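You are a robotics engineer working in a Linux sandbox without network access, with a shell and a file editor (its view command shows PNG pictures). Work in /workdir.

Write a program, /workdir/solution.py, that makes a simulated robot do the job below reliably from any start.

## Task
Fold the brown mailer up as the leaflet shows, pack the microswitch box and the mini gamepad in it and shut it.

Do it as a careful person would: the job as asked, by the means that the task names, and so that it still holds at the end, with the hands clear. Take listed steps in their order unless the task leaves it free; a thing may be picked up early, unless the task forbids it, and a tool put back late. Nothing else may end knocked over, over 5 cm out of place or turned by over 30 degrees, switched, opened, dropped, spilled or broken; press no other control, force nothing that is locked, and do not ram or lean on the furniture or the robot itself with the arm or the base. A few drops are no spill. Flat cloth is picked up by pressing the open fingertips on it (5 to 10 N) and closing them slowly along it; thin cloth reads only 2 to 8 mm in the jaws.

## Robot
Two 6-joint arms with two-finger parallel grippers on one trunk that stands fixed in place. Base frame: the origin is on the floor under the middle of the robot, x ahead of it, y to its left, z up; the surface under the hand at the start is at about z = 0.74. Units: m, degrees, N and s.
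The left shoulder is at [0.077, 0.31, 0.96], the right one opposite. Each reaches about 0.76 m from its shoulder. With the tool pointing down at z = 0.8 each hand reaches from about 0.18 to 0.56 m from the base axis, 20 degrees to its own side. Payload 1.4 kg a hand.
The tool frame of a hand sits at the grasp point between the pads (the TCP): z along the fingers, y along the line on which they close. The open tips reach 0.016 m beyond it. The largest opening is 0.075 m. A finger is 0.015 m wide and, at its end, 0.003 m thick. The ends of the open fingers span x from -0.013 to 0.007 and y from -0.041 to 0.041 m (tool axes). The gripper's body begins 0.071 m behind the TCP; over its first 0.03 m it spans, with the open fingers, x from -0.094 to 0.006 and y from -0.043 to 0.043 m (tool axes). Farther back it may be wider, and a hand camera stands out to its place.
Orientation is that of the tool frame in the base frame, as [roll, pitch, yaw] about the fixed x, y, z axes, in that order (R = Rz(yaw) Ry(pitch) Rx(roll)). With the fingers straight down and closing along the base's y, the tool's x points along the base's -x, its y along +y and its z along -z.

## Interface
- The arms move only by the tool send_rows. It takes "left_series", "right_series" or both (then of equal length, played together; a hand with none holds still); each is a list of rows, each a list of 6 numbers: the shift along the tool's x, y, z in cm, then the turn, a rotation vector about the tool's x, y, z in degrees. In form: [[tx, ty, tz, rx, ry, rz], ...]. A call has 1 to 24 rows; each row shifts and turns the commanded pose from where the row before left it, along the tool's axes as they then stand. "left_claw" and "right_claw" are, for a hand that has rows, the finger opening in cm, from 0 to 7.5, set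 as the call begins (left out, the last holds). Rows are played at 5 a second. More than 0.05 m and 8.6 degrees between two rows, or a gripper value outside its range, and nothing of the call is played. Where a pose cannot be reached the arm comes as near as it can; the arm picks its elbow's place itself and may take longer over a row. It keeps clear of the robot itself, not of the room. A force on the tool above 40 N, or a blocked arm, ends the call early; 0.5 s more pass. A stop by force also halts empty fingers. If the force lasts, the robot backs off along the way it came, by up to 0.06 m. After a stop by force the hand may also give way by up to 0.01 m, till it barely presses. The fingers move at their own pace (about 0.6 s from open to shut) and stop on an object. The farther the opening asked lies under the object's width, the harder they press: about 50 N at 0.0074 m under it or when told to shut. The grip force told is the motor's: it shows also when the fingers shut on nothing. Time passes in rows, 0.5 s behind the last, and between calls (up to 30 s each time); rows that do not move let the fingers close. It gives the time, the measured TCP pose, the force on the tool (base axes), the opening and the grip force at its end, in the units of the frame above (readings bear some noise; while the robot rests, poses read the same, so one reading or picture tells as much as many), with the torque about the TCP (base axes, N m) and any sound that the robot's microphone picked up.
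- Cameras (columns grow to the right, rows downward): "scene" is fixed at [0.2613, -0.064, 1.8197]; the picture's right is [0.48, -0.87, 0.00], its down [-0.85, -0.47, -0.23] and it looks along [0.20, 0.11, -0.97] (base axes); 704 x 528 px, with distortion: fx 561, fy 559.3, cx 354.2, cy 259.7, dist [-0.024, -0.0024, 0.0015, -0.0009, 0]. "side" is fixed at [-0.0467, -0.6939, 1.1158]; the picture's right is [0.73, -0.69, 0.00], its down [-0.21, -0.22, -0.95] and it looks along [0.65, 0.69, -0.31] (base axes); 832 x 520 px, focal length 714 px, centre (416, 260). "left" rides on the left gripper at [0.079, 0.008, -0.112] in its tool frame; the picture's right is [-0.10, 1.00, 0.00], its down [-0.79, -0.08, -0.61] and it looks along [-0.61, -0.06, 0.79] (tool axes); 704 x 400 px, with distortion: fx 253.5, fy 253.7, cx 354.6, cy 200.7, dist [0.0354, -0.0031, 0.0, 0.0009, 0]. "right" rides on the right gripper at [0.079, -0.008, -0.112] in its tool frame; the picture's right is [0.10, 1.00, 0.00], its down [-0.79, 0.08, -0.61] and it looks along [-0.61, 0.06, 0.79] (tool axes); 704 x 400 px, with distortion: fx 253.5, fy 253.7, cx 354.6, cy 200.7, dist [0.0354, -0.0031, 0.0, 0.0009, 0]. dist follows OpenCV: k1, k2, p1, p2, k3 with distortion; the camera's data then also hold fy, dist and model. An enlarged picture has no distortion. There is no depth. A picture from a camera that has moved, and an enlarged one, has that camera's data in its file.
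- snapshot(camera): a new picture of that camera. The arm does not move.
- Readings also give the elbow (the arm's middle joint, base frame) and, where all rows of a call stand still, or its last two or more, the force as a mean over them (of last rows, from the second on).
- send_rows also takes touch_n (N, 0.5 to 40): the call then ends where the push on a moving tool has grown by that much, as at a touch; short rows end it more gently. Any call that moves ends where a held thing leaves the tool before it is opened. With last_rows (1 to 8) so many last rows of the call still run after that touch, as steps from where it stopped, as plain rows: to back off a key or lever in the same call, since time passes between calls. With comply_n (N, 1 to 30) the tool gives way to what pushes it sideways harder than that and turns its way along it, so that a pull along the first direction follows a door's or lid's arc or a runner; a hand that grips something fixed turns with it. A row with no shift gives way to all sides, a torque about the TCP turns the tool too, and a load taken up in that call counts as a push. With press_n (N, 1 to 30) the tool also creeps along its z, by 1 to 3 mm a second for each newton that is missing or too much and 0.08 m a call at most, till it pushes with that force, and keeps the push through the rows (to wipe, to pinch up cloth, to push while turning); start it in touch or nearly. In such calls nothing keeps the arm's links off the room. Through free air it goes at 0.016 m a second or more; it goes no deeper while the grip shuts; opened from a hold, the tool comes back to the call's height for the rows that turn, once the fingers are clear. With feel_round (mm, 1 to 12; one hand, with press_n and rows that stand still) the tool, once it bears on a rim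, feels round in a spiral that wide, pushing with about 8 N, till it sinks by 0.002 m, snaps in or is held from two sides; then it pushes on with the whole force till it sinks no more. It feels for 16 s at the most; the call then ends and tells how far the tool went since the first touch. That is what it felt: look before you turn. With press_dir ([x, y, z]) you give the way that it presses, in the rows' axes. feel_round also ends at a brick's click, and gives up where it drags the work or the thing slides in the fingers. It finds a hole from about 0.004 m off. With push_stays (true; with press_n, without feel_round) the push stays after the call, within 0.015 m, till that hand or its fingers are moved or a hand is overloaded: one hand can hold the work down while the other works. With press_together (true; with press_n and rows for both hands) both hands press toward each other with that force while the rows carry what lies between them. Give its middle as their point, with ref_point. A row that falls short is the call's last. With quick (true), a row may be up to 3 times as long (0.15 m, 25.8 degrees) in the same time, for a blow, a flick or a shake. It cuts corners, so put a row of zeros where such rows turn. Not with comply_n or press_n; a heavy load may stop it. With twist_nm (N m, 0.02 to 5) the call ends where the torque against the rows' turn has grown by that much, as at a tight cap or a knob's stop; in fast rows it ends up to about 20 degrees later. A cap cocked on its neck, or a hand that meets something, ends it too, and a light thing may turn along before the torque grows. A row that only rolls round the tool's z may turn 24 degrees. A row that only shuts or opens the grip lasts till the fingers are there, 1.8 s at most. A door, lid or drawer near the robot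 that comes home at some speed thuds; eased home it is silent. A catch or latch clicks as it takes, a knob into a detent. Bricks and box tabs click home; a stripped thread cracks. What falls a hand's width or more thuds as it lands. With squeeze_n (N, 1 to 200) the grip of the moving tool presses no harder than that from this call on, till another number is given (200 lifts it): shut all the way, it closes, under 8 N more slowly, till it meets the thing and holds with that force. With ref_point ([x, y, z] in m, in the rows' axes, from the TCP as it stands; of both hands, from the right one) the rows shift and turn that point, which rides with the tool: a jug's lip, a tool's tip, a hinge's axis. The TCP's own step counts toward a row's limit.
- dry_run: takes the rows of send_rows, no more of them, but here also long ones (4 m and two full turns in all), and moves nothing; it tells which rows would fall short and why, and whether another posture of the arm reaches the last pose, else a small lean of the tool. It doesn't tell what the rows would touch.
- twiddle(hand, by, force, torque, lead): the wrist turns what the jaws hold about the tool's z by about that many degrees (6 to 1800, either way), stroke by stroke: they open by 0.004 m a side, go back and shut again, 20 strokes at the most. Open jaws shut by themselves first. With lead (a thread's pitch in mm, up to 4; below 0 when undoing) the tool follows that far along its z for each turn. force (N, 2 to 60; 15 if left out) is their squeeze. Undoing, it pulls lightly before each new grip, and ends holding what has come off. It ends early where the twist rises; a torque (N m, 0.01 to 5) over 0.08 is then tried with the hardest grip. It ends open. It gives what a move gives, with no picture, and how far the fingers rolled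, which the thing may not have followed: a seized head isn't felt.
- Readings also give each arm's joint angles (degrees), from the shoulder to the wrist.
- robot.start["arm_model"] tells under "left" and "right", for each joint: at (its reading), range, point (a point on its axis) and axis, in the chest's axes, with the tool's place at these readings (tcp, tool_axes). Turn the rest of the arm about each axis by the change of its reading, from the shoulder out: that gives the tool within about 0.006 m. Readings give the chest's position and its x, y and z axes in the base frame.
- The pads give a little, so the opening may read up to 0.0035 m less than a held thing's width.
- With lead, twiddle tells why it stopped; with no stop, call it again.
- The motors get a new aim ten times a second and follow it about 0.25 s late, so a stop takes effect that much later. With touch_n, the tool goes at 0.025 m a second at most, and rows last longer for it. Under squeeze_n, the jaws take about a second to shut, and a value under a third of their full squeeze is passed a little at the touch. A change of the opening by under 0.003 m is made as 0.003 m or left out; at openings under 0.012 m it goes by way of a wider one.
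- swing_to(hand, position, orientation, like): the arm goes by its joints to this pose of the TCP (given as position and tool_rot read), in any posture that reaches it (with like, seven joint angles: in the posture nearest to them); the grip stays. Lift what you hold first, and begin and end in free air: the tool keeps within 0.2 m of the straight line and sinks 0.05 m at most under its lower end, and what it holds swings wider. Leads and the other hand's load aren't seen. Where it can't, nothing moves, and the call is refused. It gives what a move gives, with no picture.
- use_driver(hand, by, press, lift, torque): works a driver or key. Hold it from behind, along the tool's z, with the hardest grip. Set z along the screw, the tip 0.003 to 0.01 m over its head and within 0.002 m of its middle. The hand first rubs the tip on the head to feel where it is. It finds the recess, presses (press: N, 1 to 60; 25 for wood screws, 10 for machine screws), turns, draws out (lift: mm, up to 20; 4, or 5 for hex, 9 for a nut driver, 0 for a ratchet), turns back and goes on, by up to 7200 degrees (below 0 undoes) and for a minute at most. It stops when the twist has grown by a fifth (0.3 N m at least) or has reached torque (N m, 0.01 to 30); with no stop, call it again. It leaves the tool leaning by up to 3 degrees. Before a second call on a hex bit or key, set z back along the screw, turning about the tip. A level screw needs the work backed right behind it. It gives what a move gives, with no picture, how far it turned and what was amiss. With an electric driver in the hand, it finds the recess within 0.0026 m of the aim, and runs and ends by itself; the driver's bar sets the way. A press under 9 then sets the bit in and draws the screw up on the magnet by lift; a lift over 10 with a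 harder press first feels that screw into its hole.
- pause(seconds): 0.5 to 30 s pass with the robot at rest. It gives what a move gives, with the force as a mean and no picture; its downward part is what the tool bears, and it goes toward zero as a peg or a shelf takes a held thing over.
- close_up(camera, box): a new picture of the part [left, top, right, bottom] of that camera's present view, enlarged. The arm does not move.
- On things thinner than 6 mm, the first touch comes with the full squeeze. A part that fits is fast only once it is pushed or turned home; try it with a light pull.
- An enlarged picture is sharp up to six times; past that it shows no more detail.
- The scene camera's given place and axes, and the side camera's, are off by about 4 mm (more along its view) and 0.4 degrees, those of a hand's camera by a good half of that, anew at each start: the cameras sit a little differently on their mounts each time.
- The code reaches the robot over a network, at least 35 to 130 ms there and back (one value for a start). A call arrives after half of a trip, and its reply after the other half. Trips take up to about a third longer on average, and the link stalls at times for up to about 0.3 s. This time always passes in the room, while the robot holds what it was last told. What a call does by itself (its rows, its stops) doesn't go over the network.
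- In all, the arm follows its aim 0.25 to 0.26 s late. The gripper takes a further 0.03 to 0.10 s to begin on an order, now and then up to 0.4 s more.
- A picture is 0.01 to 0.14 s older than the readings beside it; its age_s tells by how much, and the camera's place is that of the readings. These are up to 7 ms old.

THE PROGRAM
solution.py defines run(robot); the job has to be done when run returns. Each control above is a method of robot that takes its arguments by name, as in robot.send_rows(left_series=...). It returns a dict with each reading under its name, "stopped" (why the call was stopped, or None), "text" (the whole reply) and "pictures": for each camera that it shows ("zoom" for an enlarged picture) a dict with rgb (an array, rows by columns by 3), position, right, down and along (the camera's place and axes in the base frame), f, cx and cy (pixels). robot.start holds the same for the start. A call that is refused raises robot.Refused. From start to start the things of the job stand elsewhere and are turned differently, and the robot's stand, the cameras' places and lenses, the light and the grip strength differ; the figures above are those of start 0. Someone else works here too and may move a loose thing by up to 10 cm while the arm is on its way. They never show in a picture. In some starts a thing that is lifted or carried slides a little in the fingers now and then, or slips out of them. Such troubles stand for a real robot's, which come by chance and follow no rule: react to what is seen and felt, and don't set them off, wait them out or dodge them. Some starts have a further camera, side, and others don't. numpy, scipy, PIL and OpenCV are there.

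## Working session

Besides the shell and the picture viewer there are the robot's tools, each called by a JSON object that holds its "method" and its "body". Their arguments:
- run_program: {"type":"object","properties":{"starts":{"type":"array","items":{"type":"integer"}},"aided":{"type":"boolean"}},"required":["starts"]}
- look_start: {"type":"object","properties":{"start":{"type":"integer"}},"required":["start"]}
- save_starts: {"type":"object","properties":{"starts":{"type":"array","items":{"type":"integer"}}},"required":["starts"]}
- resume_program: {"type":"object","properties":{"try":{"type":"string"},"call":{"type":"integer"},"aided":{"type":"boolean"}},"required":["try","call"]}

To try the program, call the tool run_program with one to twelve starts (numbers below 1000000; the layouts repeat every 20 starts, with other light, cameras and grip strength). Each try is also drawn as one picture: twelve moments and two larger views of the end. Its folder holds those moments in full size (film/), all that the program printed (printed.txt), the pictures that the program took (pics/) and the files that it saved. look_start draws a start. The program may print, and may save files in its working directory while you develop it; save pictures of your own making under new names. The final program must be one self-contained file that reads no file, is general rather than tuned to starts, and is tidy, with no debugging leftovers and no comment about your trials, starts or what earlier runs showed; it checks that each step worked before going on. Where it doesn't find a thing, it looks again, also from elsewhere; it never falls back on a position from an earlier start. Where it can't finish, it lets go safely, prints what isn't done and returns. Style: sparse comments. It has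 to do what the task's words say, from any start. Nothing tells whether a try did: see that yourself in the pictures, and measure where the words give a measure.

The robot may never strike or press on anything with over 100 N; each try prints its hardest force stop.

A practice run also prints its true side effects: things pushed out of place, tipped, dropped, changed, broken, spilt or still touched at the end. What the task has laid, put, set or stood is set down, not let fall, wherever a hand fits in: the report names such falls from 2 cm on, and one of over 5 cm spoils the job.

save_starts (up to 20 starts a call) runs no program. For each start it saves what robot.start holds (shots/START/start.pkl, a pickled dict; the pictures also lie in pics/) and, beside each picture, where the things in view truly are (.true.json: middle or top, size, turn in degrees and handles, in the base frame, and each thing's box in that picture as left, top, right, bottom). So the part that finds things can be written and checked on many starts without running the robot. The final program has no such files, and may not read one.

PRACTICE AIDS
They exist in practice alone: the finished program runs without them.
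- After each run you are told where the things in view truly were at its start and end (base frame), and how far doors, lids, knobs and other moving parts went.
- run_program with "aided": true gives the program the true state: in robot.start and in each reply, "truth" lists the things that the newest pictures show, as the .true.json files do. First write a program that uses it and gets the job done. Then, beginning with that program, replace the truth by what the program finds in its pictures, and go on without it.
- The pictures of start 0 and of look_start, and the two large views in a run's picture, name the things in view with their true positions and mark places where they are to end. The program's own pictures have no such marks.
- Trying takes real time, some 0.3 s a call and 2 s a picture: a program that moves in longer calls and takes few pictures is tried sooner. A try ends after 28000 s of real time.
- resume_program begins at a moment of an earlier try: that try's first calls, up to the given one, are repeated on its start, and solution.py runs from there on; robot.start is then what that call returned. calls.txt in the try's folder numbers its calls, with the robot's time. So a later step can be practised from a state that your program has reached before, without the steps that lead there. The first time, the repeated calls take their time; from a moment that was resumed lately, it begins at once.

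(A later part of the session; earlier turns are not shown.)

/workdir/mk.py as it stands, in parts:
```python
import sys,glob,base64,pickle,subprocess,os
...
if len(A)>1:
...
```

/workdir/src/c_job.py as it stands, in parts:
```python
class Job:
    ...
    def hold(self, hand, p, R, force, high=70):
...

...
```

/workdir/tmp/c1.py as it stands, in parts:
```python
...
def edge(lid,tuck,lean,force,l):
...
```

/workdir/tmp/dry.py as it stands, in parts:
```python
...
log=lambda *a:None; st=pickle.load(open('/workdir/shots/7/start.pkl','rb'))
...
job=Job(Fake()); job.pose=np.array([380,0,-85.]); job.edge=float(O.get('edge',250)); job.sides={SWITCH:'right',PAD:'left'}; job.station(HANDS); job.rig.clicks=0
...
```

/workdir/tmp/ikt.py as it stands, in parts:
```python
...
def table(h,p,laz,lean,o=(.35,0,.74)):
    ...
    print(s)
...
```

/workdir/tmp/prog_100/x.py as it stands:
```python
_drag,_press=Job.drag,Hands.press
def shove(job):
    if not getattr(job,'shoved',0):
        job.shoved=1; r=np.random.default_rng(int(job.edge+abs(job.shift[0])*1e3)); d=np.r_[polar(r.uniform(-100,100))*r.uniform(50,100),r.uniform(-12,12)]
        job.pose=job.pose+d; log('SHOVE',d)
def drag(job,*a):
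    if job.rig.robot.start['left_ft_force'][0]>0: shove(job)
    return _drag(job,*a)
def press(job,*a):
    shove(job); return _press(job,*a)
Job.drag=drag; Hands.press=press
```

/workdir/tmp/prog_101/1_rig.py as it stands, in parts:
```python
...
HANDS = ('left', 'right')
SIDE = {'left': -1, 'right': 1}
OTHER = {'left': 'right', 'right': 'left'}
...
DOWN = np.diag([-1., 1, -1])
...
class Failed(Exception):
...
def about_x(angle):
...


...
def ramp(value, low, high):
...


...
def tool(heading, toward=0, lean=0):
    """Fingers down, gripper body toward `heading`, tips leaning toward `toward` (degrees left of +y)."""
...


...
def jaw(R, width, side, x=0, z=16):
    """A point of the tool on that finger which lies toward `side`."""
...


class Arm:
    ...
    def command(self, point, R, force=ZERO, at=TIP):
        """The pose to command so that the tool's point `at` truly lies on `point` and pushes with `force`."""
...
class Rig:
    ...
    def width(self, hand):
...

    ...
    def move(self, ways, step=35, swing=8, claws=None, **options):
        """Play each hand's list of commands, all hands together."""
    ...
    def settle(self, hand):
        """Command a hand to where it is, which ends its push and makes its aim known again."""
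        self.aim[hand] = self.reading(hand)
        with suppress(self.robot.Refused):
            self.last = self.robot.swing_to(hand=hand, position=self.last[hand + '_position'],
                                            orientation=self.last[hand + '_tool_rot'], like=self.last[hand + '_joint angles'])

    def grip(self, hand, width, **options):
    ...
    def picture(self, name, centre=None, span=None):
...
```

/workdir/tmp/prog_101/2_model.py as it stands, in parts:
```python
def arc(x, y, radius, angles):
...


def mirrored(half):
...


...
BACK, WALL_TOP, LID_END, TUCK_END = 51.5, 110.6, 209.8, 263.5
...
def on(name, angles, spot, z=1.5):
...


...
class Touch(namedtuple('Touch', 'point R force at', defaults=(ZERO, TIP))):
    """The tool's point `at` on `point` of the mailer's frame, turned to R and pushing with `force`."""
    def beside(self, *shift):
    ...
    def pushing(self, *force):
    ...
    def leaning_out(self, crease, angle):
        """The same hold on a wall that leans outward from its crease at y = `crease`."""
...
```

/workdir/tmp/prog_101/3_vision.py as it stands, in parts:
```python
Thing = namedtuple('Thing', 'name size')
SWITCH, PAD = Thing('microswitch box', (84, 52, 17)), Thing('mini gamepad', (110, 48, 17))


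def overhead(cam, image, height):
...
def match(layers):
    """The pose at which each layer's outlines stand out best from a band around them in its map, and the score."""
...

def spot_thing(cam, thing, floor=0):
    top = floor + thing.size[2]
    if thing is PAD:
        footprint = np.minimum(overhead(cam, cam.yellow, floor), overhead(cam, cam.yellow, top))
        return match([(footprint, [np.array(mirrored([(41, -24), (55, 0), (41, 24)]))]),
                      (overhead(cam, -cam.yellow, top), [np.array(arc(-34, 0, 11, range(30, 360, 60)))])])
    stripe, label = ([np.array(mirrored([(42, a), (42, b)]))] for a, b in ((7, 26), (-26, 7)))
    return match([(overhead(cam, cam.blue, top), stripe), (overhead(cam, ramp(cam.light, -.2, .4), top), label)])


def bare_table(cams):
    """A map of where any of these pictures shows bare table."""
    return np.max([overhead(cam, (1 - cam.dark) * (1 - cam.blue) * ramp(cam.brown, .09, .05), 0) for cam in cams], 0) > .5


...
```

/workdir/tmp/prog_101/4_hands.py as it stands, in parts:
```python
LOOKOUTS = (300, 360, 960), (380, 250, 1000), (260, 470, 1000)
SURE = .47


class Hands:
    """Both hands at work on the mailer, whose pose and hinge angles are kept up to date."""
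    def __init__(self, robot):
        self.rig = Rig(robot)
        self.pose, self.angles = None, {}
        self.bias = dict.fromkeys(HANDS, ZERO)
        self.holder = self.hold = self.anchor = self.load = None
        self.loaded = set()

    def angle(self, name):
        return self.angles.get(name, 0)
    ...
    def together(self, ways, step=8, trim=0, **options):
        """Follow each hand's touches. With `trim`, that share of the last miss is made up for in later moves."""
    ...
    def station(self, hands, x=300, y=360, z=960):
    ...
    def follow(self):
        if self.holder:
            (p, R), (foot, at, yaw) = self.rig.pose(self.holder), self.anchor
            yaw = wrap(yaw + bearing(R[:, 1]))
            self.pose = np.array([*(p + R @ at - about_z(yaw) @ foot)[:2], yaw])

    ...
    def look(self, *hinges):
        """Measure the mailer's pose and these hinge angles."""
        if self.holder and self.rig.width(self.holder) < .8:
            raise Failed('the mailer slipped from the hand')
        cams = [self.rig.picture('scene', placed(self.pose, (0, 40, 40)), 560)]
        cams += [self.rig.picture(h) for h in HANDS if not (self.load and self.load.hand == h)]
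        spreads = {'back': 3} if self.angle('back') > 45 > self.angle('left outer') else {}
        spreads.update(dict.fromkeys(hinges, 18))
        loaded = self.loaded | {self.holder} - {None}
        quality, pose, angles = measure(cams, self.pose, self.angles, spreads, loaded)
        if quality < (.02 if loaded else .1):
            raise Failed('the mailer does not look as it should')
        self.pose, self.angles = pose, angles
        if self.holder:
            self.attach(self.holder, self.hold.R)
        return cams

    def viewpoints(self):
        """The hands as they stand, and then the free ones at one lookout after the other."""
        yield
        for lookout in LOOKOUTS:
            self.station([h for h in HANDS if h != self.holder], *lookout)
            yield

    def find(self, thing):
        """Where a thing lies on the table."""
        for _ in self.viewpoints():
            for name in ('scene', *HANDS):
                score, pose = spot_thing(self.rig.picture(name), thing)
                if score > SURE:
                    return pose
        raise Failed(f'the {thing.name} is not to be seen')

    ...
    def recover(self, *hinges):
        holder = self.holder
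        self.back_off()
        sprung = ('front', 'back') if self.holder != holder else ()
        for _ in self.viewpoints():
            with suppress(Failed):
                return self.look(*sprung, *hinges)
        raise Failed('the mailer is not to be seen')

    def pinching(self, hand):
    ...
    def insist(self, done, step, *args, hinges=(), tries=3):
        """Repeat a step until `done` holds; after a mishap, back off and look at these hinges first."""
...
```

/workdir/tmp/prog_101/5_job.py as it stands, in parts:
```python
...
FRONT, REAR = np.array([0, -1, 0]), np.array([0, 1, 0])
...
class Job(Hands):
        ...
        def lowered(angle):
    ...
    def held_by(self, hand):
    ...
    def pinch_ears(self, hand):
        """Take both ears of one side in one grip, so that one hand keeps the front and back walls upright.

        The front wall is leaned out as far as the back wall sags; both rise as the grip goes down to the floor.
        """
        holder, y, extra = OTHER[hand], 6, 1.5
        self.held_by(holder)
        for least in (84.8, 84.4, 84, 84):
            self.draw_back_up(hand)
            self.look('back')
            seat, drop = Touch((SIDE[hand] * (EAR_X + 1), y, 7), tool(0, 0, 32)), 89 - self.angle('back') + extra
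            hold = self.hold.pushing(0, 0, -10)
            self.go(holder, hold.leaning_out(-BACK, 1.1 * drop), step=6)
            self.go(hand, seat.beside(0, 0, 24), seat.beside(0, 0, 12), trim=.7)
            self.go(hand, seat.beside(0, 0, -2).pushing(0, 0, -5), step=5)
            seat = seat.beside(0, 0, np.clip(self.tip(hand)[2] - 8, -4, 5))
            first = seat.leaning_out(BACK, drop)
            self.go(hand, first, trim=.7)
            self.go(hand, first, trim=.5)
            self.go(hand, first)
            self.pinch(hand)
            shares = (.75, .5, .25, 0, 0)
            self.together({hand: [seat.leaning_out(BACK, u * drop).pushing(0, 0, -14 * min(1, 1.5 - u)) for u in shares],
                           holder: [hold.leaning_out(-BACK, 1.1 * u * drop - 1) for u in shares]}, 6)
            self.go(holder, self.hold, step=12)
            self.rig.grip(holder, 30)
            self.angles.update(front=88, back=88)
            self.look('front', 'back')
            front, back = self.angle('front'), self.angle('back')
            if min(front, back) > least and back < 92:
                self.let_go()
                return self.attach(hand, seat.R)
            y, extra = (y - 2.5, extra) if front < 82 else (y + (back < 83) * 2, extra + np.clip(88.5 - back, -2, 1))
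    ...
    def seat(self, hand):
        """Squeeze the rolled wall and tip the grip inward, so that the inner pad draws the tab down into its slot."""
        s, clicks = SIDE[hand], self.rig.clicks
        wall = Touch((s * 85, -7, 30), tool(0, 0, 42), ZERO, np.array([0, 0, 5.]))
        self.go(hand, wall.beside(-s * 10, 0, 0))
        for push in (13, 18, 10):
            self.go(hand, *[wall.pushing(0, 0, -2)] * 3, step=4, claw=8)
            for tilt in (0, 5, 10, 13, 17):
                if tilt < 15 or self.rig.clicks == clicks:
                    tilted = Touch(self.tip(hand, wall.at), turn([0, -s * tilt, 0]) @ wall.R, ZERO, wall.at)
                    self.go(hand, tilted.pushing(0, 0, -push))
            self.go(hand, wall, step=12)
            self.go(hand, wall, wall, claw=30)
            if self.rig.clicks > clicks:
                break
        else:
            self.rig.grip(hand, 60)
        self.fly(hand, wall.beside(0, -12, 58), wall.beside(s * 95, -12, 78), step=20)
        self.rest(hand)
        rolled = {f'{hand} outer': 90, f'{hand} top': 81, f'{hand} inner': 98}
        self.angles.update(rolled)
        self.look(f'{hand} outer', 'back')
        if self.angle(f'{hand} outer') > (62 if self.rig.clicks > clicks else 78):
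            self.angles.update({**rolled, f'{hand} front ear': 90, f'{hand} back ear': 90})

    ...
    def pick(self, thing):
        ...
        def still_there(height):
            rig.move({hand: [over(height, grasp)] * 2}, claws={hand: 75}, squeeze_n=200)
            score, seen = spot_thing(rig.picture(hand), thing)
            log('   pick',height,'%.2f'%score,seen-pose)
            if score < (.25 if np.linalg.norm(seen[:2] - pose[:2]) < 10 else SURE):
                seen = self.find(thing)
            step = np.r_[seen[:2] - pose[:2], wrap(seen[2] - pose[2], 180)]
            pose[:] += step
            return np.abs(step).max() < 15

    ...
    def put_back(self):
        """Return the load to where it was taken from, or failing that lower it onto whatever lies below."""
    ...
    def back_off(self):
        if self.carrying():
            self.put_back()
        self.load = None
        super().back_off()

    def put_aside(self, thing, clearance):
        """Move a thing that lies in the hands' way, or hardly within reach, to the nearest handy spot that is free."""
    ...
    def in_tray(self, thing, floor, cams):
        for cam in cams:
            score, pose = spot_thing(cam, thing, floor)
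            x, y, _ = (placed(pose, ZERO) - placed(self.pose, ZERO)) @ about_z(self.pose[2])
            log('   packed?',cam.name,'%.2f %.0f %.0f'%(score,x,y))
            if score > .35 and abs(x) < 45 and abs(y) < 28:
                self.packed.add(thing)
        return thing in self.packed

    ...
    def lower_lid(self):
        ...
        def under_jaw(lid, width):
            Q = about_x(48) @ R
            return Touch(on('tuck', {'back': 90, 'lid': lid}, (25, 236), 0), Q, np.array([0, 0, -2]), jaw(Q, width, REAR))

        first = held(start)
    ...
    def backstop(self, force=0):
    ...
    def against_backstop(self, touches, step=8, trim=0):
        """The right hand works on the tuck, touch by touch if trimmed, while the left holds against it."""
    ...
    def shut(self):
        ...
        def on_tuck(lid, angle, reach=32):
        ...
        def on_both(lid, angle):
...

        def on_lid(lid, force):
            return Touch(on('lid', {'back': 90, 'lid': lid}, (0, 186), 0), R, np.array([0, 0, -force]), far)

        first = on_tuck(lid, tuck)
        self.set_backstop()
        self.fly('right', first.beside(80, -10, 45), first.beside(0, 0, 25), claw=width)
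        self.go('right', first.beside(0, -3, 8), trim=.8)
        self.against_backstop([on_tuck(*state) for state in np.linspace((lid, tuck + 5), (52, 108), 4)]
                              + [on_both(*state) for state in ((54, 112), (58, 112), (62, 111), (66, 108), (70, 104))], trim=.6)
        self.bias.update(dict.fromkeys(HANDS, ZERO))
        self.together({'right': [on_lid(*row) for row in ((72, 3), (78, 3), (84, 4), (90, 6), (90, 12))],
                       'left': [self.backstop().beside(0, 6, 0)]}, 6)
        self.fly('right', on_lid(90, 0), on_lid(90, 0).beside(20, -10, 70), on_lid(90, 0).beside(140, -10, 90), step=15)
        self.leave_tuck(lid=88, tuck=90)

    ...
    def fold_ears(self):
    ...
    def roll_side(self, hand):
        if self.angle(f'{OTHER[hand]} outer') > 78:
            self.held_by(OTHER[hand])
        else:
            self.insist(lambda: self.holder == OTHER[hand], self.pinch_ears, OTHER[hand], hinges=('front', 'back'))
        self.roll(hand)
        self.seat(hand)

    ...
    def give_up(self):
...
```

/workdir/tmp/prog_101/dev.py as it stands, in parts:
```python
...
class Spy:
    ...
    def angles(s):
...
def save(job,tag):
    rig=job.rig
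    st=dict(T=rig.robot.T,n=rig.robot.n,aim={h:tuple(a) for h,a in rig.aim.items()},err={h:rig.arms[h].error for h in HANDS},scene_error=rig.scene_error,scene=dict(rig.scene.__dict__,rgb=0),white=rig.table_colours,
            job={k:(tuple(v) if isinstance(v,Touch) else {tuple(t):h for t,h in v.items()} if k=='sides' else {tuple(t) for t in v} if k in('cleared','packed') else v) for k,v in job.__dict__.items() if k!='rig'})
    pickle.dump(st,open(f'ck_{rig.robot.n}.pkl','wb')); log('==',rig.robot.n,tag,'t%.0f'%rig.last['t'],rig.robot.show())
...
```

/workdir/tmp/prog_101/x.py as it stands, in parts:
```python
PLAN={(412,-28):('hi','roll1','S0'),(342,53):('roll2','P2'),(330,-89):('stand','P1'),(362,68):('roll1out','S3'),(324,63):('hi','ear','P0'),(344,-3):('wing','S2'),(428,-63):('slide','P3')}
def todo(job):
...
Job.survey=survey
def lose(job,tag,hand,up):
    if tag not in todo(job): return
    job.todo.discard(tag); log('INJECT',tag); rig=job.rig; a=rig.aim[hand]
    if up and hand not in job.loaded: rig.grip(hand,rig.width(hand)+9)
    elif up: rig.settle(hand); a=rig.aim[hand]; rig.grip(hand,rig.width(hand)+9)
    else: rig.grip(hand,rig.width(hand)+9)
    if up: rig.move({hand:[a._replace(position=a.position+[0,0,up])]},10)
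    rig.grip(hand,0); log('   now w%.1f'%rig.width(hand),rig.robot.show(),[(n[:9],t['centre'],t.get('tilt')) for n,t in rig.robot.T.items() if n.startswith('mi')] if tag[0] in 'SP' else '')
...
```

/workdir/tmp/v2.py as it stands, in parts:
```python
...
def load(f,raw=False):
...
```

```bash
cd /workdir; python3 - <<'E'
import re
def sub(f,a,b,n=1):
    s=open(f).read(); assert s.count(a)==n,(f,a,s.count(a)); open(f,'w').write(s.replace(a,b))
sub('prog/4_hands.py','LOOKOUTS = (300, 360, 960), (380, 250, 1000), (260, 470, 1000)','LOOKOUTS = (300, 360, 960), (330, 220, 950), (300, 470, 940)')
sub('prog/4_hands.py','''            self.station([h for h in HANDS if h != self.holder], *lookout)
            yield
''','''            with suppress(Failed):
                self.station([h for h in HANDS if h != self.holder], *lookout)
            yield
''')
sub('prog/4_hands.py','''        self.loaded = set()

''','''        self.loaded, self.fallen = set(), set()

''')
sub('prog/4_hands.py','''spot_thing(self.rig.picture(name), thing)''','''spot_thing(self.rig.picture(name), thing, thing in self.fallen)''')
sub('prog/5_job.py','''spot_thing(rig.picture(hand), thing)''','''spot_thing(rig.picture(hand), thing, thing in self.fallen)''')
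sub('prog/5_job.py','''spot_thing(cam, thing, floor)''','''spot_thing(cam, thing, thing in self.fallen, floor)''')
sub('prog/5_job.py','''            self.put_back()
        self.load = None
''','''            self.put_back()
        elif self.load:
            self.fallen.add(self.load.thing)
        self.load = None
''')
s=open('prog/3_vision.py').read(); a=s.index('def spot_thing'); b=s.index('def bare_table')
s=s[:a]+'''def spot_thing(cam, thing, fallen, floor=0):
    """The best score and pose for a thing. One that has fallen may show its plain underside, which is less telling."""
    top = floor + thing.size[2]
    if thing is PAD:
        yellow = np.minimum(overhead(cam, cam.yellow, floor), overhead(cam, cam.yellow, top))
        plain = yellow, [np.array(mirrored([(41, -24), (55, 0), (41, 24)]))]
        found = match([plain, (overhead(cam, -cam.yellow, top), [np.array(arc(-34, 0, 11, range(30, 360, 60)))])])
    else:
        stripe, label, whole = ([np.array(mirrored([(42, a), (42, b)]))] for a, b in ((7, 26), (-26, 7), (-26, 26)))
        white = overhead(cam, ramp(cam.light, -.2, .4), top)
        plain, found = (white, whole), match([(overhead(cam, cam.blue, top), stripe), (white, label)])
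    if fallen and found[0] < SURE:
        score, pose = match([plain])
        return max(found, (score - .2, pose), key=lambda option: option[0])
    return found


'''+s[b:]
s=s.replace("Thing('mini gamepad', (110, 48, 17))\n","Thing('mini gamepad', (110, 48, 17))\nSURE = .47\n")
open('prog/3_vision.py','w').write(s)
sub('prog/4_hands.py','SURE = .47\n','')
E
grep -n "spot_thing" prog/*.py tmp/dry.py; python3 mk.py -; awk 'length>120{print FILENAME":"FNR": "length}' prog/[1-9]_*.py | wc -l;  awk 'length>120 && !/^ *log\(/{print FILENAME":"FNR": "$0}' prog/[1-9]_*.py
```

```text
prog/3_vision.py:39:def spot_thing(cam, thing, fallen, floor=0):
prog/4_hands.py:118:                score, pose = spot_thing(self.rig.picture(name), thing, thing in self.fallen)
prog/5_job.py:400:            score, seen = spot_thing(rig.picture(hand), thing, thing in self.fallen)
prog/5_job.py:527:            score, pose = spot_thing(cam, thing, thing in self.fallen, floor)
tmp/dry.py:82:spot_thing=lambda c,t,floor=0:(1,np.array([*job.pose]) if floor else job.find(t))
13
prog/1_rig.py:312:                                             orientation=self.last[hand + '_tool_rot'], like=self.last[hand + '_joint angles'])
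prog/2_model.py:89:     """Where the fingers, with their tip over `spot`, first meet a panel's outer face, and the push for a hinge moment."""
prog/3_vision.py:58:     return np.max([overhead(cam, (1 - cam.dark) * (1 - cam.blue) * ramp(cam.brown, .09, .05), 0) for cam in cams], 0) > .5
prog/4_hands.py:50:         self.rig.move({h: [self.command(h, Touch((SIDE[h] * 225, -50, z), tool(SIDE[h] * 90, SIDE[h] * 90, 35)), square)]
prog/5_job.py:3: GRASPS = [about_z(flip) @ turn([roll, pitch, 0]) @ DOWN for flip in (0, 180) for roll in (0, -7, 7) for pitch in (0, -20, 20)]
prog/5_job.py:119:             self.go('right', *[under_edge(a, 4.5, min(2.2, (a - start) / 10)) for a in np.linspace(start, 75, 7)], step=12)
prog/5_job.py:178:         self.go('left', grasp(127, start).beside(0, -30, 0), *[lowered(a) for a in np.linspace(start, 0, 9)[1:]], step=10)
prog/5_job.py:196:         self.fly(hand, *[upright.beside(s * x, 0, z).leaning_out(-BACK, lean) for x, z in ((50, 56), (20, 36))], touch, claw=35)
prog/5_job.py:289:             self.together({hand: [seat.leaning_out(BACK, u * drop).pushing(0, 0, -14 * min(1, 1.5 - u)) for u in shares],
prog/5_job.py:558:             return Touch(on('tuck', {'back': 90, 'lid': lid}, (25, 236), 0), Q, np.array([0, 0, -2]), jaw(Q, width, REAR))
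prog/5_job.py:581:             self.together({'right': way, 'left': [self.backstop(max(0, .8 * touch.force[1])) for touch in way]}, step, trim)
prog/5_job.py:660:                               + [on_both(*state) for state in ((54, 112), (58, 112), (62, 111), (66, 108), (70, 104))], trim=.6)
prog/5_job.py:678:         """Bring the flat blank square before the robot, on the table and just far enough off to get at its front edge."""
```

```bash
cd /workdir; python3 - <<'E'
def sub(f,a,b,n=1):
    f='prog/'+f; s=open(f).read(); assert s.count(a)==n,(f,a,s.count(a)); open(f,'w').write(s.replace(a,b))
sub('1_rig.py','''            self.last = self.robot.swing_to(hand=hand, position=self.last[hand + '_position'],
                                            orientation=self.last[hand + '_tool_rot'], like=self.last[hand + '_joint angles'])
''','''            position, orientation, joints = (self.last[f'{hand}_{key}'] for key in ('position', 'tool_rot', 'joint angles'))
            self.last = self.robot.swing_to(hand=hand, position=position, orientation=orientation, like=joints)
'''.replace("            position, orientation, joints = (self.last[f'{hand}_{key}'] for key in ('position', 'tool_rot', 'joint angles'))\n            self.last = self.robot.swing_to(hand=hand, position=position, orientation=orientation, like=joints)",
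"            position, rot, joints = (self.last[f'{hand}_{key}'] for key in ('position', 'tool_rot', 'joint angles'))\n            self.last = self.robot.swing_to(hand=hand, position=position, orientation=rot, like=joints)"))
sub('2_model.py','"""Where the fingers, with their tip over `spot`, first meet a panel\'s outer face, and the push for a hinge moment."""','"""Where the fingers, their tip over `spot`, first meet a panel\'s outer face, and the push for a hinge moment."""')
sub('3_vision.py','''    return np.max([overhead(cam, (1 - cam.dark) * (1 - cam.blue) * ramp(cam.brown, .09, .05), 0) for cam in cams], 0) > .5
''','''    maps = [overhead(cam, (1 - cam.dark) * (1 - cam.blue) * ramp(cam.brown, .09, .05), 0) for cam in cams]
    return np.max(maps, 0) > .5
''')
sub('4_hands.py','''        self.rig.move({h: [self.command(h, Touch((SIDE[h] * 225, -50, z), tool(SIDE[h] * 90, SIDE[h] * 90, 35)), square)]
                       for h in hands})
''','''        places = {h: Touch((SIDE[h] * 225, -50, z), tool(SIDE[h] * 90, SIDE[h] * 90, 35)) for h in hands}
        self.rig.move({h: [self.command(h, place, square)] for h, place in places.items()})
''')
sub('5_job.py','''@ DOWN for flip in (0, 180) for roll''','''@ DOWN
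          for flip in (0, 180) for roll''')
sub('5_job.py','''min(2.2, (a - start) / 10)) for a in np.linspace(start, 75, 7)], step=12)''','''min(2.2, (a - start) / 10))
                               for a in np.linspace(start, 75, 7)], step=12)''')
sub('5_job.py','''.beside(0, -30, 0), *[lowered(a)''','''.beside(0, -30, 0),
                *[lowered(a)''')
sub('5_job.py','''for x, z in ((50, 56), (20, 36))], touch, claw=35)''','''for x, z in ((50, 56), (20, 36))],
                 touch, claw=35)''')
sub('5_job.py','''            shares = (.75, .5, .25, 0, 0)
            self.together({hand: [seat.leaning_out(BACK, u * drop).pushing(0, 0, -14 * min(1, 1.5 - u)) for u in shares],
                           holder: [hold.leaning_out(-BACK, 1.1 * u * drop - 1) for u in shares]}, 6)
''','''            shares = (.75, .5, .25, 0, 0)
            ears = [seat.leaning_out(BACK, u * drop).pushing(0, 0, -14 * min(1, 1.5 - u)) for u in shares]
            self.together({hand: ears, holder: [hold.leaning_out(-BACK, 1.1 * u * drop - 1) for u in shares]}, 6)
''')
sub('5_job.py','''            Q = about_x(48) @ R
            return Touch(on('tuck', {'back': 90, 'lid': lid}, (25, 236), 0), Q, np.array([0, 0, -2]), jaw(Q, width, REAR))
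''','''            point, Q = on('tuck', {'back': 90, 'lid': lid}, (25, 236), 0), about_x(48) @ R
            return Touch(point, Q, np.array([0, 0, -2]), jaw(Q, width, REAR))
''')
sub('5_job.py','''            self.together({'right': way, 'left': [self.backstop(max(0, .8 * touch.force[1])) for touch in way]}, step, trim)
''','''            stops = [self.backstop(max(0, .8 * touch.force[1])) for touch in way]
            self.together({'right': way, 'left': stops}, step, trim)
''')
sub('5_job.py','''        self.against_backstop([on_tuck(*state) for state in np.linspace((lid, tuck + 5), (52, 108), 4)]
                              + [on_both(*state) for state in ((54, 112), (58, 112), (62, 111), (66, 108), (70, 104))], trim=.6)
''','''        way = [on_tuck(*state) for state in np.linspace((lid, tuck + 5), (52, 108), 4)]
        way += [on_both(*state) for state in ((54, 112), (58, 112), (62, 111), (66, 108), (70, 104))]
        self.against_backstop(way, trim=.6)
''')
sub('5_job.py','"""Bring the flat blank square before the robot, on the table and just far enough off to get at its front edge."""','"""Bring the flat blank square before the robot, just far enough off to get at its front edge on the table."""')
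E
sed -i 's/^spot_thing=lambda c,t,floor=0:/spot_thing=lambda c,t,fallen,floor=0:/' tmp/dry.py
awk 'length>120 && !/^ *log\(/{print FILENAME":"FNR": "$0}' prog/[1-9]_*.py
grep -hE '^  (roll|slide|pinch_ears|hold_front) ' runs/100*/log.txt | grep -oE 'w[0-9]+' | sort | uniq -c | sort -k1 -n -r | head -12; sed -n 1,60p runs/101_start67/log.txt | tail -0; grep -n -A14 INJECT runs/101_start67/log.txt | cut -c1-200 | head -50
```

```text
    135 w2
    130 w0
     82 w45
     67 w35
     60 w18
     37 w3
     19 w30
     12 w44
     10 w46
      4 w34
      4 w28
      2 w31
123:INJECT roll1
124-   now w0.0 back=75 base=5 front=54 LBE=88 LO=3 RT=2 
125-  roll l(-85 10 8)e(0 0 0)F(2 -1 -19)w0 LBE=70 LFE=64 RI=5 RO=7 RT=5
126-  roll r(144 -21 95)e(2 -2 -2)F(-2 -7 3)w0 back=63 base=16 LFE=68 LO=16 RO=28 RT=7 |420 4 -88
127-MISHAP the mailer slipped from the hand [('counted', 1880), ('roll_side', 1723), ('roll', 1332)]
128-  back_off r(177 -28 124)e(-1 2 5)F(0 -2 3)w12 back=59 base=20 LO=19 RI=3 RO=19 RT=3
129-  back_off r(227 -28 149)e(1 2 2)F(-1 -5 3)w12 back=79 base=0 LFE=64 LO=1 RI=1 RT=1 |422 0 -88
130-  back_off l(-86 -15 46)e(-2 0 0)F(-4 -6 3)w12 front=52 LFE=68 LO=4 |423 -4 -88
131-  back_off l(-136 -15 71)e(-1 -1 0)F(-4 -4 2)w12 
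132-  see 216 recover (421 -2 -88) back=78 front=53 RO=2 q0.27 e(-1 0 0) back/79 front/52 RO/9
133-  hold_front r(40 -68 30)e(0 1 2)F(-2 0 -4)w35 RO=9
134-  hold_front r(40 -50 34)e(0 1 0)F(-2 4 -10)w2 back=77 front=90
135-  hold_front r(40 -51 34)e(0 1 0)F(0 1 -12)w2 
136-  see 223 hold_front (420 -2 -88) back=77 q0.24 e(0 1 0) back/77
137-== 223 hold_front t339 
```

```bash
cd /workdir; sed -n '137,175p' runs/101_start67/log.txt | cut -c1-170; echo; grep -n -A22 INJECT runs/101_start125/log.txt | cut -c1-170 | head -40;  grep -n -A12 'INJECT ear' runs/101_start131/log.txt | cut -c1-170 | head -40
```

```text
== 223 hold_front t339 
  draw_back_up l(-87 13 79)e(1 3 0)F(-1 1 -4)w26 
  draw_back_up l(-86 36 41)e(7 1 -17)F(7 10 -11)w26 back=68 LBE=65
MISHAP the left hand missed the card [('counted', 1880), ('pinch_ears', 1278), ('draw_back_up', 1265)]
  still_held r(41 -51 34)e(0 0 0)F(-1 -1 -13)w2 LBE=69
  back_off l(-95 13 98)e(-1 -2 0)F(-1 -2 0)w12 back=70
  back_off l(-145 13 123)e(-1 -2 1)F(-2 -3 0)w12 
  see 239 recover (422 -3 -89) back=69 front=90 q0.25 e(0 1 0) back/70 front/89
  draw_back_up l(-87 23 84)e(0 4 -2)F(1 0 -1)w26 
  draw_back_up l(-86 41 43)e(3 3 -18)F(4 7 -7)w26 back=63 LBE=66
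MISHAP the left hand missed the card [('counted', 1880), ('pinch_ears', 1278), ('draw_back_up', 1265)]
  still_held r(40 -51 34)e(0 0 0)F(-2 1 -12)w2 LBE=81
  back_off l(-90 21 105)e(-1 -1 3)F(-1 -4 2)w12 
  back_off l(-140 21 130)e(-1 -2 0)F(-2 -2 0)w12 
  see 255 recover (423 -3 -89) back=61 front=90 q0.27 e(-1 1 0) back/62 front/89
  draw_back_up l(-87 35 87)e(-3 -1 -4)F(1 2 -3)w26 
  draw_back_up l(-86 47 44)e(-1 0 -4)F(-1 0 -1)w26 
  draw_back_up l(-86 21 31)e(-2 -1 -9)F(1 0 -7)w2 back=93 front=92 LBE=88
  see 264 pinch_ears (423 -3 -89) back=82 q0.22 e(-1 0 0) back/81
  pinch_ears r(40 -57 33)e(0 0 -1)F(3 -5 -9)w2 back=81 front=80
  pinch_ears l(-86 6 19)e(-1 -4 -5)F(2 2 -1)w18 
  pinch_ears l(-86 6 5)e(7 -4 -2)F(4 3 -8)w18 LBE=84 LFE=43 LO=0
  pinch_ears l(-86 7 13)e(1 3 2)F(4 6 -1)w18 LFE=55 LO=3
  pinch_ears l(-86 7 13)e(0 1 1)F(2 4 -2)w18 LFE=58
  pinch_ears l(-86 7 13)e(0 0 0)F(1 2 -1)w18 
  pinch_ears l(-86 6 6)e(-1 -1 -1)F(-2 -2 -14)w2 r(40 -51 34)e(0 0 0)F(-1 2 -9)w2 back=89 front=90 LBE=89 LFE=40
  pinch_ears r(40 -51 34)e(0 0 0)F(1 -3 0)w2 
  see 277 pinch_ears (422 -4 -88) back=89 front=74 q0.21 e(-1 0 0) back/89 front/73
  pinch_ears r(43 -53 33)e(0 1 1)F(-1 4 -9)w2 
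  pinch_ears l(-80 9 7)e(0 3 0)F(0 -2 0)w2 LFE=43
  pinch_ears l(-86 6 66)e(-1 3 4)F(0 0 3)w18 back=81 LFE=66
  draw_back_up l(-87 11 78)e(0 2 -1)F(3 5 -1)w26 
  draw_back_up l(-86 35 41)e(0 2 -1)F(2 3 -1)w26 
  draw_back_up l(-86 21 31)e(-3 -2 -9)F(-2 -1 -5)w2 back=93 front=92
  see 291 pinch_ears (422 -2 -88) back=81 q0.21 e(0 0 0) back/81
  pinch_ears r(41 -56 33)e(0 0 0)F(3 -5 -6)w2 back=81 front=80
  pinch_ears l(-86 4 19)e(0 -4 -4)F(-1 0 -2)w18 LFE=57
  pinch_ears l(-86 4 5)e(3 6 -2)F(1 1 -9)w18 LFE=28 LO=0
  pinch_ears l(-86 5 13)e(0 3 1)F(1 2 0)w18 LFE=51 LO=3

144:INJECT roll1out
145-   now w0.0 back=74 base=6 front=52 LFE=86 LO=3 RO=4 
146-  roll l(-86 10 8)e(-1 0 0)F(2 -2 -19)w0 LBE=70 LFE=64 RI=4 RO=7 RT=5
147-  roll r(144 -21 95)e(0 1 -3)F(-3 -2 0)w0 back=64 base=16 LFE=66 LO=16 RO=33
148-MISHAP the mailer slipped from the hand [('counted', 1880), ('roll_side', 1723), ('roll', 1332)]
149-  back_off r(179 -30 126)e(1 2 5)F(1 -1 2)w12 back=62 base=18 LO=18 RO=25 RT=3 |420 2 -88
150-  back_off r(229 -30 151)e(-1 -1 2)F(2 2 1)w12 back=80 base=0 LFE=64 LO=0 RI=1 RT=1 |424 -3 -88
151-  back_off l(-83 -16 46)e(0 -3 3)F(-1 -1 4)w12 front=50 LFE=66 LO=3 |424 -6 -88
152-  back_off l(-133 -16 71)e(-1 0 2)F(-1 -2 2)w12 RO=12
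153-  see 269 recover (423 -7 -88) back=79 front=50 RO=9 q0.28 e(1 -1 0) back/79 front/50 RO/12
154-  hold_front r(40 -69 29)e(-3 4 -2)F(-4 3 -6)w35 
155-  hold_front r(40 -50 34)e(0 -4 -5)F(-1 3 -11)w3 back=78 front=87 |429 -3 -88
156-  hold_front r(40 -46 39)e(0 -1 0)F(1 3 -12)w2 
157-  see 276 hold_front (428 -2 -88) back=77 q0.21 e(0 1 0) back/78
158-== 276 hold_front t400 
159-  draw_back_up l(-87 12 79)e(-3 3 1)F(-1 0 -3)w26 
160-  draw_back_up l(-86 36 41)e(6 6 -14)F(2 4 -11)w26 back=76 LBE=61 |433 -6 -89
161-MISHAP the left hand missed the card [('counted', 1880), ('pinch_ears', 1278), ('draw_back_up', 1265)]
162-  still_held r(45 -50 40)e(0 0 1)F(-2 6 -12)w3 back=81 LBE=65 |438 -9 -90
163-  back_off l(-99 2 92)e(-1 1 2)F(-1 -2 1)w12 LBE=68
164-  back_off l(-149 2 117)e(-2 -3 2)F(-1 -1 1)w12 
165-  see 292 recover (437 -8 -90) back=81 front=88 q0.22 e(1 1 0) back/81 front/88
166-  draw_back_up l(-87 7 76)e(1 4 -1)F(3 3 -2)w26 
102:INJECT ear
103-   now w2.9 front=71 |419 -5 -90 
104-  fold_flap r(112 29 27)e(-5 0 2)F(-1 -2 -1)w0 back=80 RBE=46
105-  fold_flap r(88 15 24)e(0 0 -1)F(-3 3 -3)w0 RBE=88
106-  fold_flap r(64 34 35)e(1 -3 -5)F(-4 3 -2)w0 back=69 RBE=122
107-  fold_flap r(50 62 28)e(0 1 0)F(-3 3 -1)w0 back=62 RBE=164
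108-  fold_flap r(101 19 26)e(-2 1 -2)F(-1 3 -4)w0 RBE=84
109-  fold_flap r(161 -11 96)e(-1 -1 0)F(0 -2 2)w0 
110-VIS! 226 fold_flap (422 -8 -89) back=48 RBE=87 q0.07 e(5 -2 2) back/63 RBE/84
111-== 226 fold_back_ear t311 
112-  fold_flap r(131 -64 43)e(-1 -2 -1)F(-1 5 -2)w0 
113-  fold_flap r(109 -31 50)e(-5 14 0)F(0 9 -2)w0 back=65 RFE=17 |427 1 -87
114-  fold_flap r(89 -15 47)e(-24 28 5)F(-2 -1 -1)w0 back=68 RFE=28 RO=3 |439 15 -84
```

```bash
cd /workdir; python3 - <<'E'
def sub(f,a,b,n=1):
    f='prog/'+f; s=open(f).read(); assert s.count(a)==n,(f,a,s.count(a)); open(f,'w').write(s.replace(a,b))
sub('4_hands.py','''        if self.holder and self.rig.width(self.holder) < .8:
            raise Failed('the mailer slipped from the hand')
        cams''','''        cams''')
sub('4_hands.py','''        if self.holder:
            (p, R), (foot''','''        if self.holder:
            if self.rig.width(self.holder) < .8:
                raise Failed('the mailer slipped from the hand')
            (p, R), (foot''')
sub('4_hands.py','''sprung = ('front', 'back') if self.holder != holder else ()''','''sprung = ('front', 'back', *EARS[holder]) if self.holder != holder else ()''')
sub('4_hands.py','''LOOKOUTS =''','''EARS = {hand: (f'{hand} front ear', f'{hand} back ear') for hand in HANDS}
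LOOKOUTS =''')
sub('5_job.py','''        holder, y, extra = OTHER[hand], 6, 1.5
''','''        holder, y, extra = OTHER[hand], 6, 1.5
        self.fold_ears()
''')
sub('5_job.py','''        if self.angle(f'{OTHER[hand]} outer') > 78:
            self.held_by(OTHER[hand])
        else:
            self.insist(lambda: self.holder == OTHER[hand], self.pinch_ears, OTHER[hand], hinges=('front', 'back'))
''','''        holder = OTHER[hand]
        if self.angle(f'{holder} outer') > 78:
            self.held_by(holder)
        else:
            self.insist(lambda: self.holder == holder, self.pinch_ears, holder, hinges=('front', 'back', *EARS[holder]))
''')
sub('5_job.py','''self.angles.update({**rolled, f'{hand} front ear': 90, f'{hand} back ear': 90})''','''self.angles.update({**rolled, **dict.fromkeys(EARS[hand], 90)})''')
sub('aided.py','''[1:])
    log('end\'''','''[1:]); job.give_up()
    log('end\'''')
E
awk 'length>120 && !/^ *log\(/{print FILENAME":"FNR": "$0}' prog/[1-9]_*.py
grep -n '^==' runs/101_start67/log.txt | head -20;  grep -n '^==' runs/101_start139/log.txt | tail -6; python3 mk.py aided; timeout 500 python3 tmp/dry.py | tail -40 | cut -c1-160
```

```text
4:== 26 put_aside t17  |412 -28 -83
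5:== 27 put_aside t17 
6:== 27 PREPARE t17 
14:== 43 drag t40  |372 -5 -88
31:== 66 tip_base t82 
38:== 79 drag t100 base=27 |341 1 -84
50:== 95 crease_back t145 
56:== 103 stand_walls t158 
59:== 108 RAISE_WALLS t164 
68:== 119 fold_back_ear t185 
77:== 130 fold_front_ear t199 
83:== 140 hold_front t213 
92:== 151 fold_back_ear t234 
101:== 162 fold_front_ear t248 
102:== 162 FOLD_EARS t248 
118:== 188 pinch_ears t293 
137:== 223 hold_front t339 
465:== 810 pinch_ears t1256 
155:== 259 hold_front t373 
180:== 288 roll_side t419 
191:== 305 press_top t441 
199:== 315 press_top t454 
200:== 315 ROLL_SIDES t454 
204:== 321 hold_front t462 
carry_out:1780/tip_base:1138 l p0 finger-back 0
carry_out:1780/crease_back:1170 l p0 finger-tuck -0
carry_out:1780/fold_back_ear:1256/fold_flap:1236 r cam table 6
carry_out:1780/fold_back_ear:1256/fold_flap:1240 r p0 finger-back 2
carry_out:1780/fold_back_ear:1256/fold_flap:1240 r cam table 8
carry_out:1780/fold_front_ear:1265/fold_flap:1240 r p0 j5-tuck 3
carry_out:1780/fold_back_ear:1256/fold_flap:1229/held_by:1225/hold_front:1212 arms body-finger 12
carry_out:1780/fold_back_ear:1256/fold_flap:1229/held_by:1225/hold_front:1217 arms finger-finger 8
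carry_out:1780/fold_back_ear:1256/fold_flap:1229/held_by:1225/hold_front:1219/let_go:909 arms finger-finger 8
carry_out:1780/fold_back_ear:1256/fold_flap:1229/held_by:1225/hold_front:1219/let_go:910/grip:315 arms finger-finger 10
carry_out:1780/fold_back_ear:1256/fold_flap:1229/held_by:1225/hold_front:1219/let_go:911 arms finger-finger 9
carry_out:1780/fold_back_ear:1256/fold_flap:1236 l cam table 6
carry_out:1780/fold_back_ear:1256/fold_flap:1240 l p0 finger-back -1
carry_out:1780/fold_back_ear:1256/fold_flap:1240 l cam table 8
carry_out:1780/fold_front_ear:1265/fold_flap:1240 l p0 j5-tuck 3
carry_out:1780/roll_side:1743/roll:1357 arms j5-j5 14
carry_out:1780/roll_side:1744/seat:1370 arms j5-j5 3
carry_out:1780/roll_side:1744/seat:1370 CMD arms j5-j5 22
carry_out:1780/roll_side:1744/seat:1377 r p1 finger-RI -0
carry_out:1780/roll_side:1744/seat:1377 l p1 finger-LI -1
carry_out:1780/fold_wing:1561/fold_flap:1229/held_by:1225/hold_front:1212 arms finger-finger 10
carry_out:1780/fold_wing:1561/fold_flap:1229/held_by:1225/hold_front:1217 arms finger-finger 4
carry_out:1780/fold_wing:1561/fold_flap:1229/held_by:1225/hold_front:1219/let_go:909 arms finger-finger 4
carry_out:1780/fold_wing:1561/fold_flap:1229/held_by:1225/hold_front:1219/let_go:910/grip:315 arms finger-finger 8
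carry_out:1780/fold_wing:1561/fold_flap:1229/held_by:1225/hold_front:1219/let_go:911 arms finger-finger 14
carry_out:1780/lower_lid:1585 r motor chest 2
carry_out:1780/tuck_in:1766/crease_tuck:1651 r p0 finger-tuck -1
carry_out:1780/tuck_in:1766/crease_tuck:1651 r p0 body-tuck 5
carry_out:1780/tuck_in:1766/crease_tuck:1651 r p1 finger-tuck -1
carry_out:1780/tuck_in:1768/shut:1680 CMD arms body-finger 23
carry_out:1780/tuck_in:1768/shut:1684 r p0 finger-lid -0
carry_out:1780/tuck_in:1768/shut:1684 r p0 finger-tuck -1
carry_out:1780/tuck_in:1768/shut:1684 r p0 body-lid 7
carry_out:1780/tuck_in:1768/shut:1684 r p0 body-tuck 6
carry_out:1780/tuck_in:1768/shut:1684 r p1 finger-lid 1
carry_out:1780/tuck_in:1768/shut:1684 r p1 finger-tuck -1
carry_out:1780/tuck_in:1770/press_lid:1692 r p0 finger-lid -1
```

```bash
cd /workdir; sed -i "s/if k in('cleared','packed')/if k in('cleared','packed','fallen')/" prog/dev.py
python3 - <<'E'
s=open('prog/x.py').read()
s=s.replace("(412,-28):('hi','roll1','S0')","(412,-28):('roll1','P1')").replace("(344,-3):('wing','S2')","(344,-3):('S2',)").replace("(362,68):('roll1out','S3')","(362,68):('roll1out','S1')")
s=s.replace("def lose(job,tag,hand,up):\n","def lose(job,tag,hand,up):\n    if job.rig.robot.n>720: raise KeyboardInterrupt\n")
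s+="""_recover=Hands.recover
def recover(job,*a):
    if job.rig.robot.n>640: raise KeyboardInterrupt
    _recover(job,*a)
Hands.recover=recover
"""
open('prog/x.py','w').write(s)
E
python3 mk.py aided,x until=pack_both
```

```text
(no output)
```

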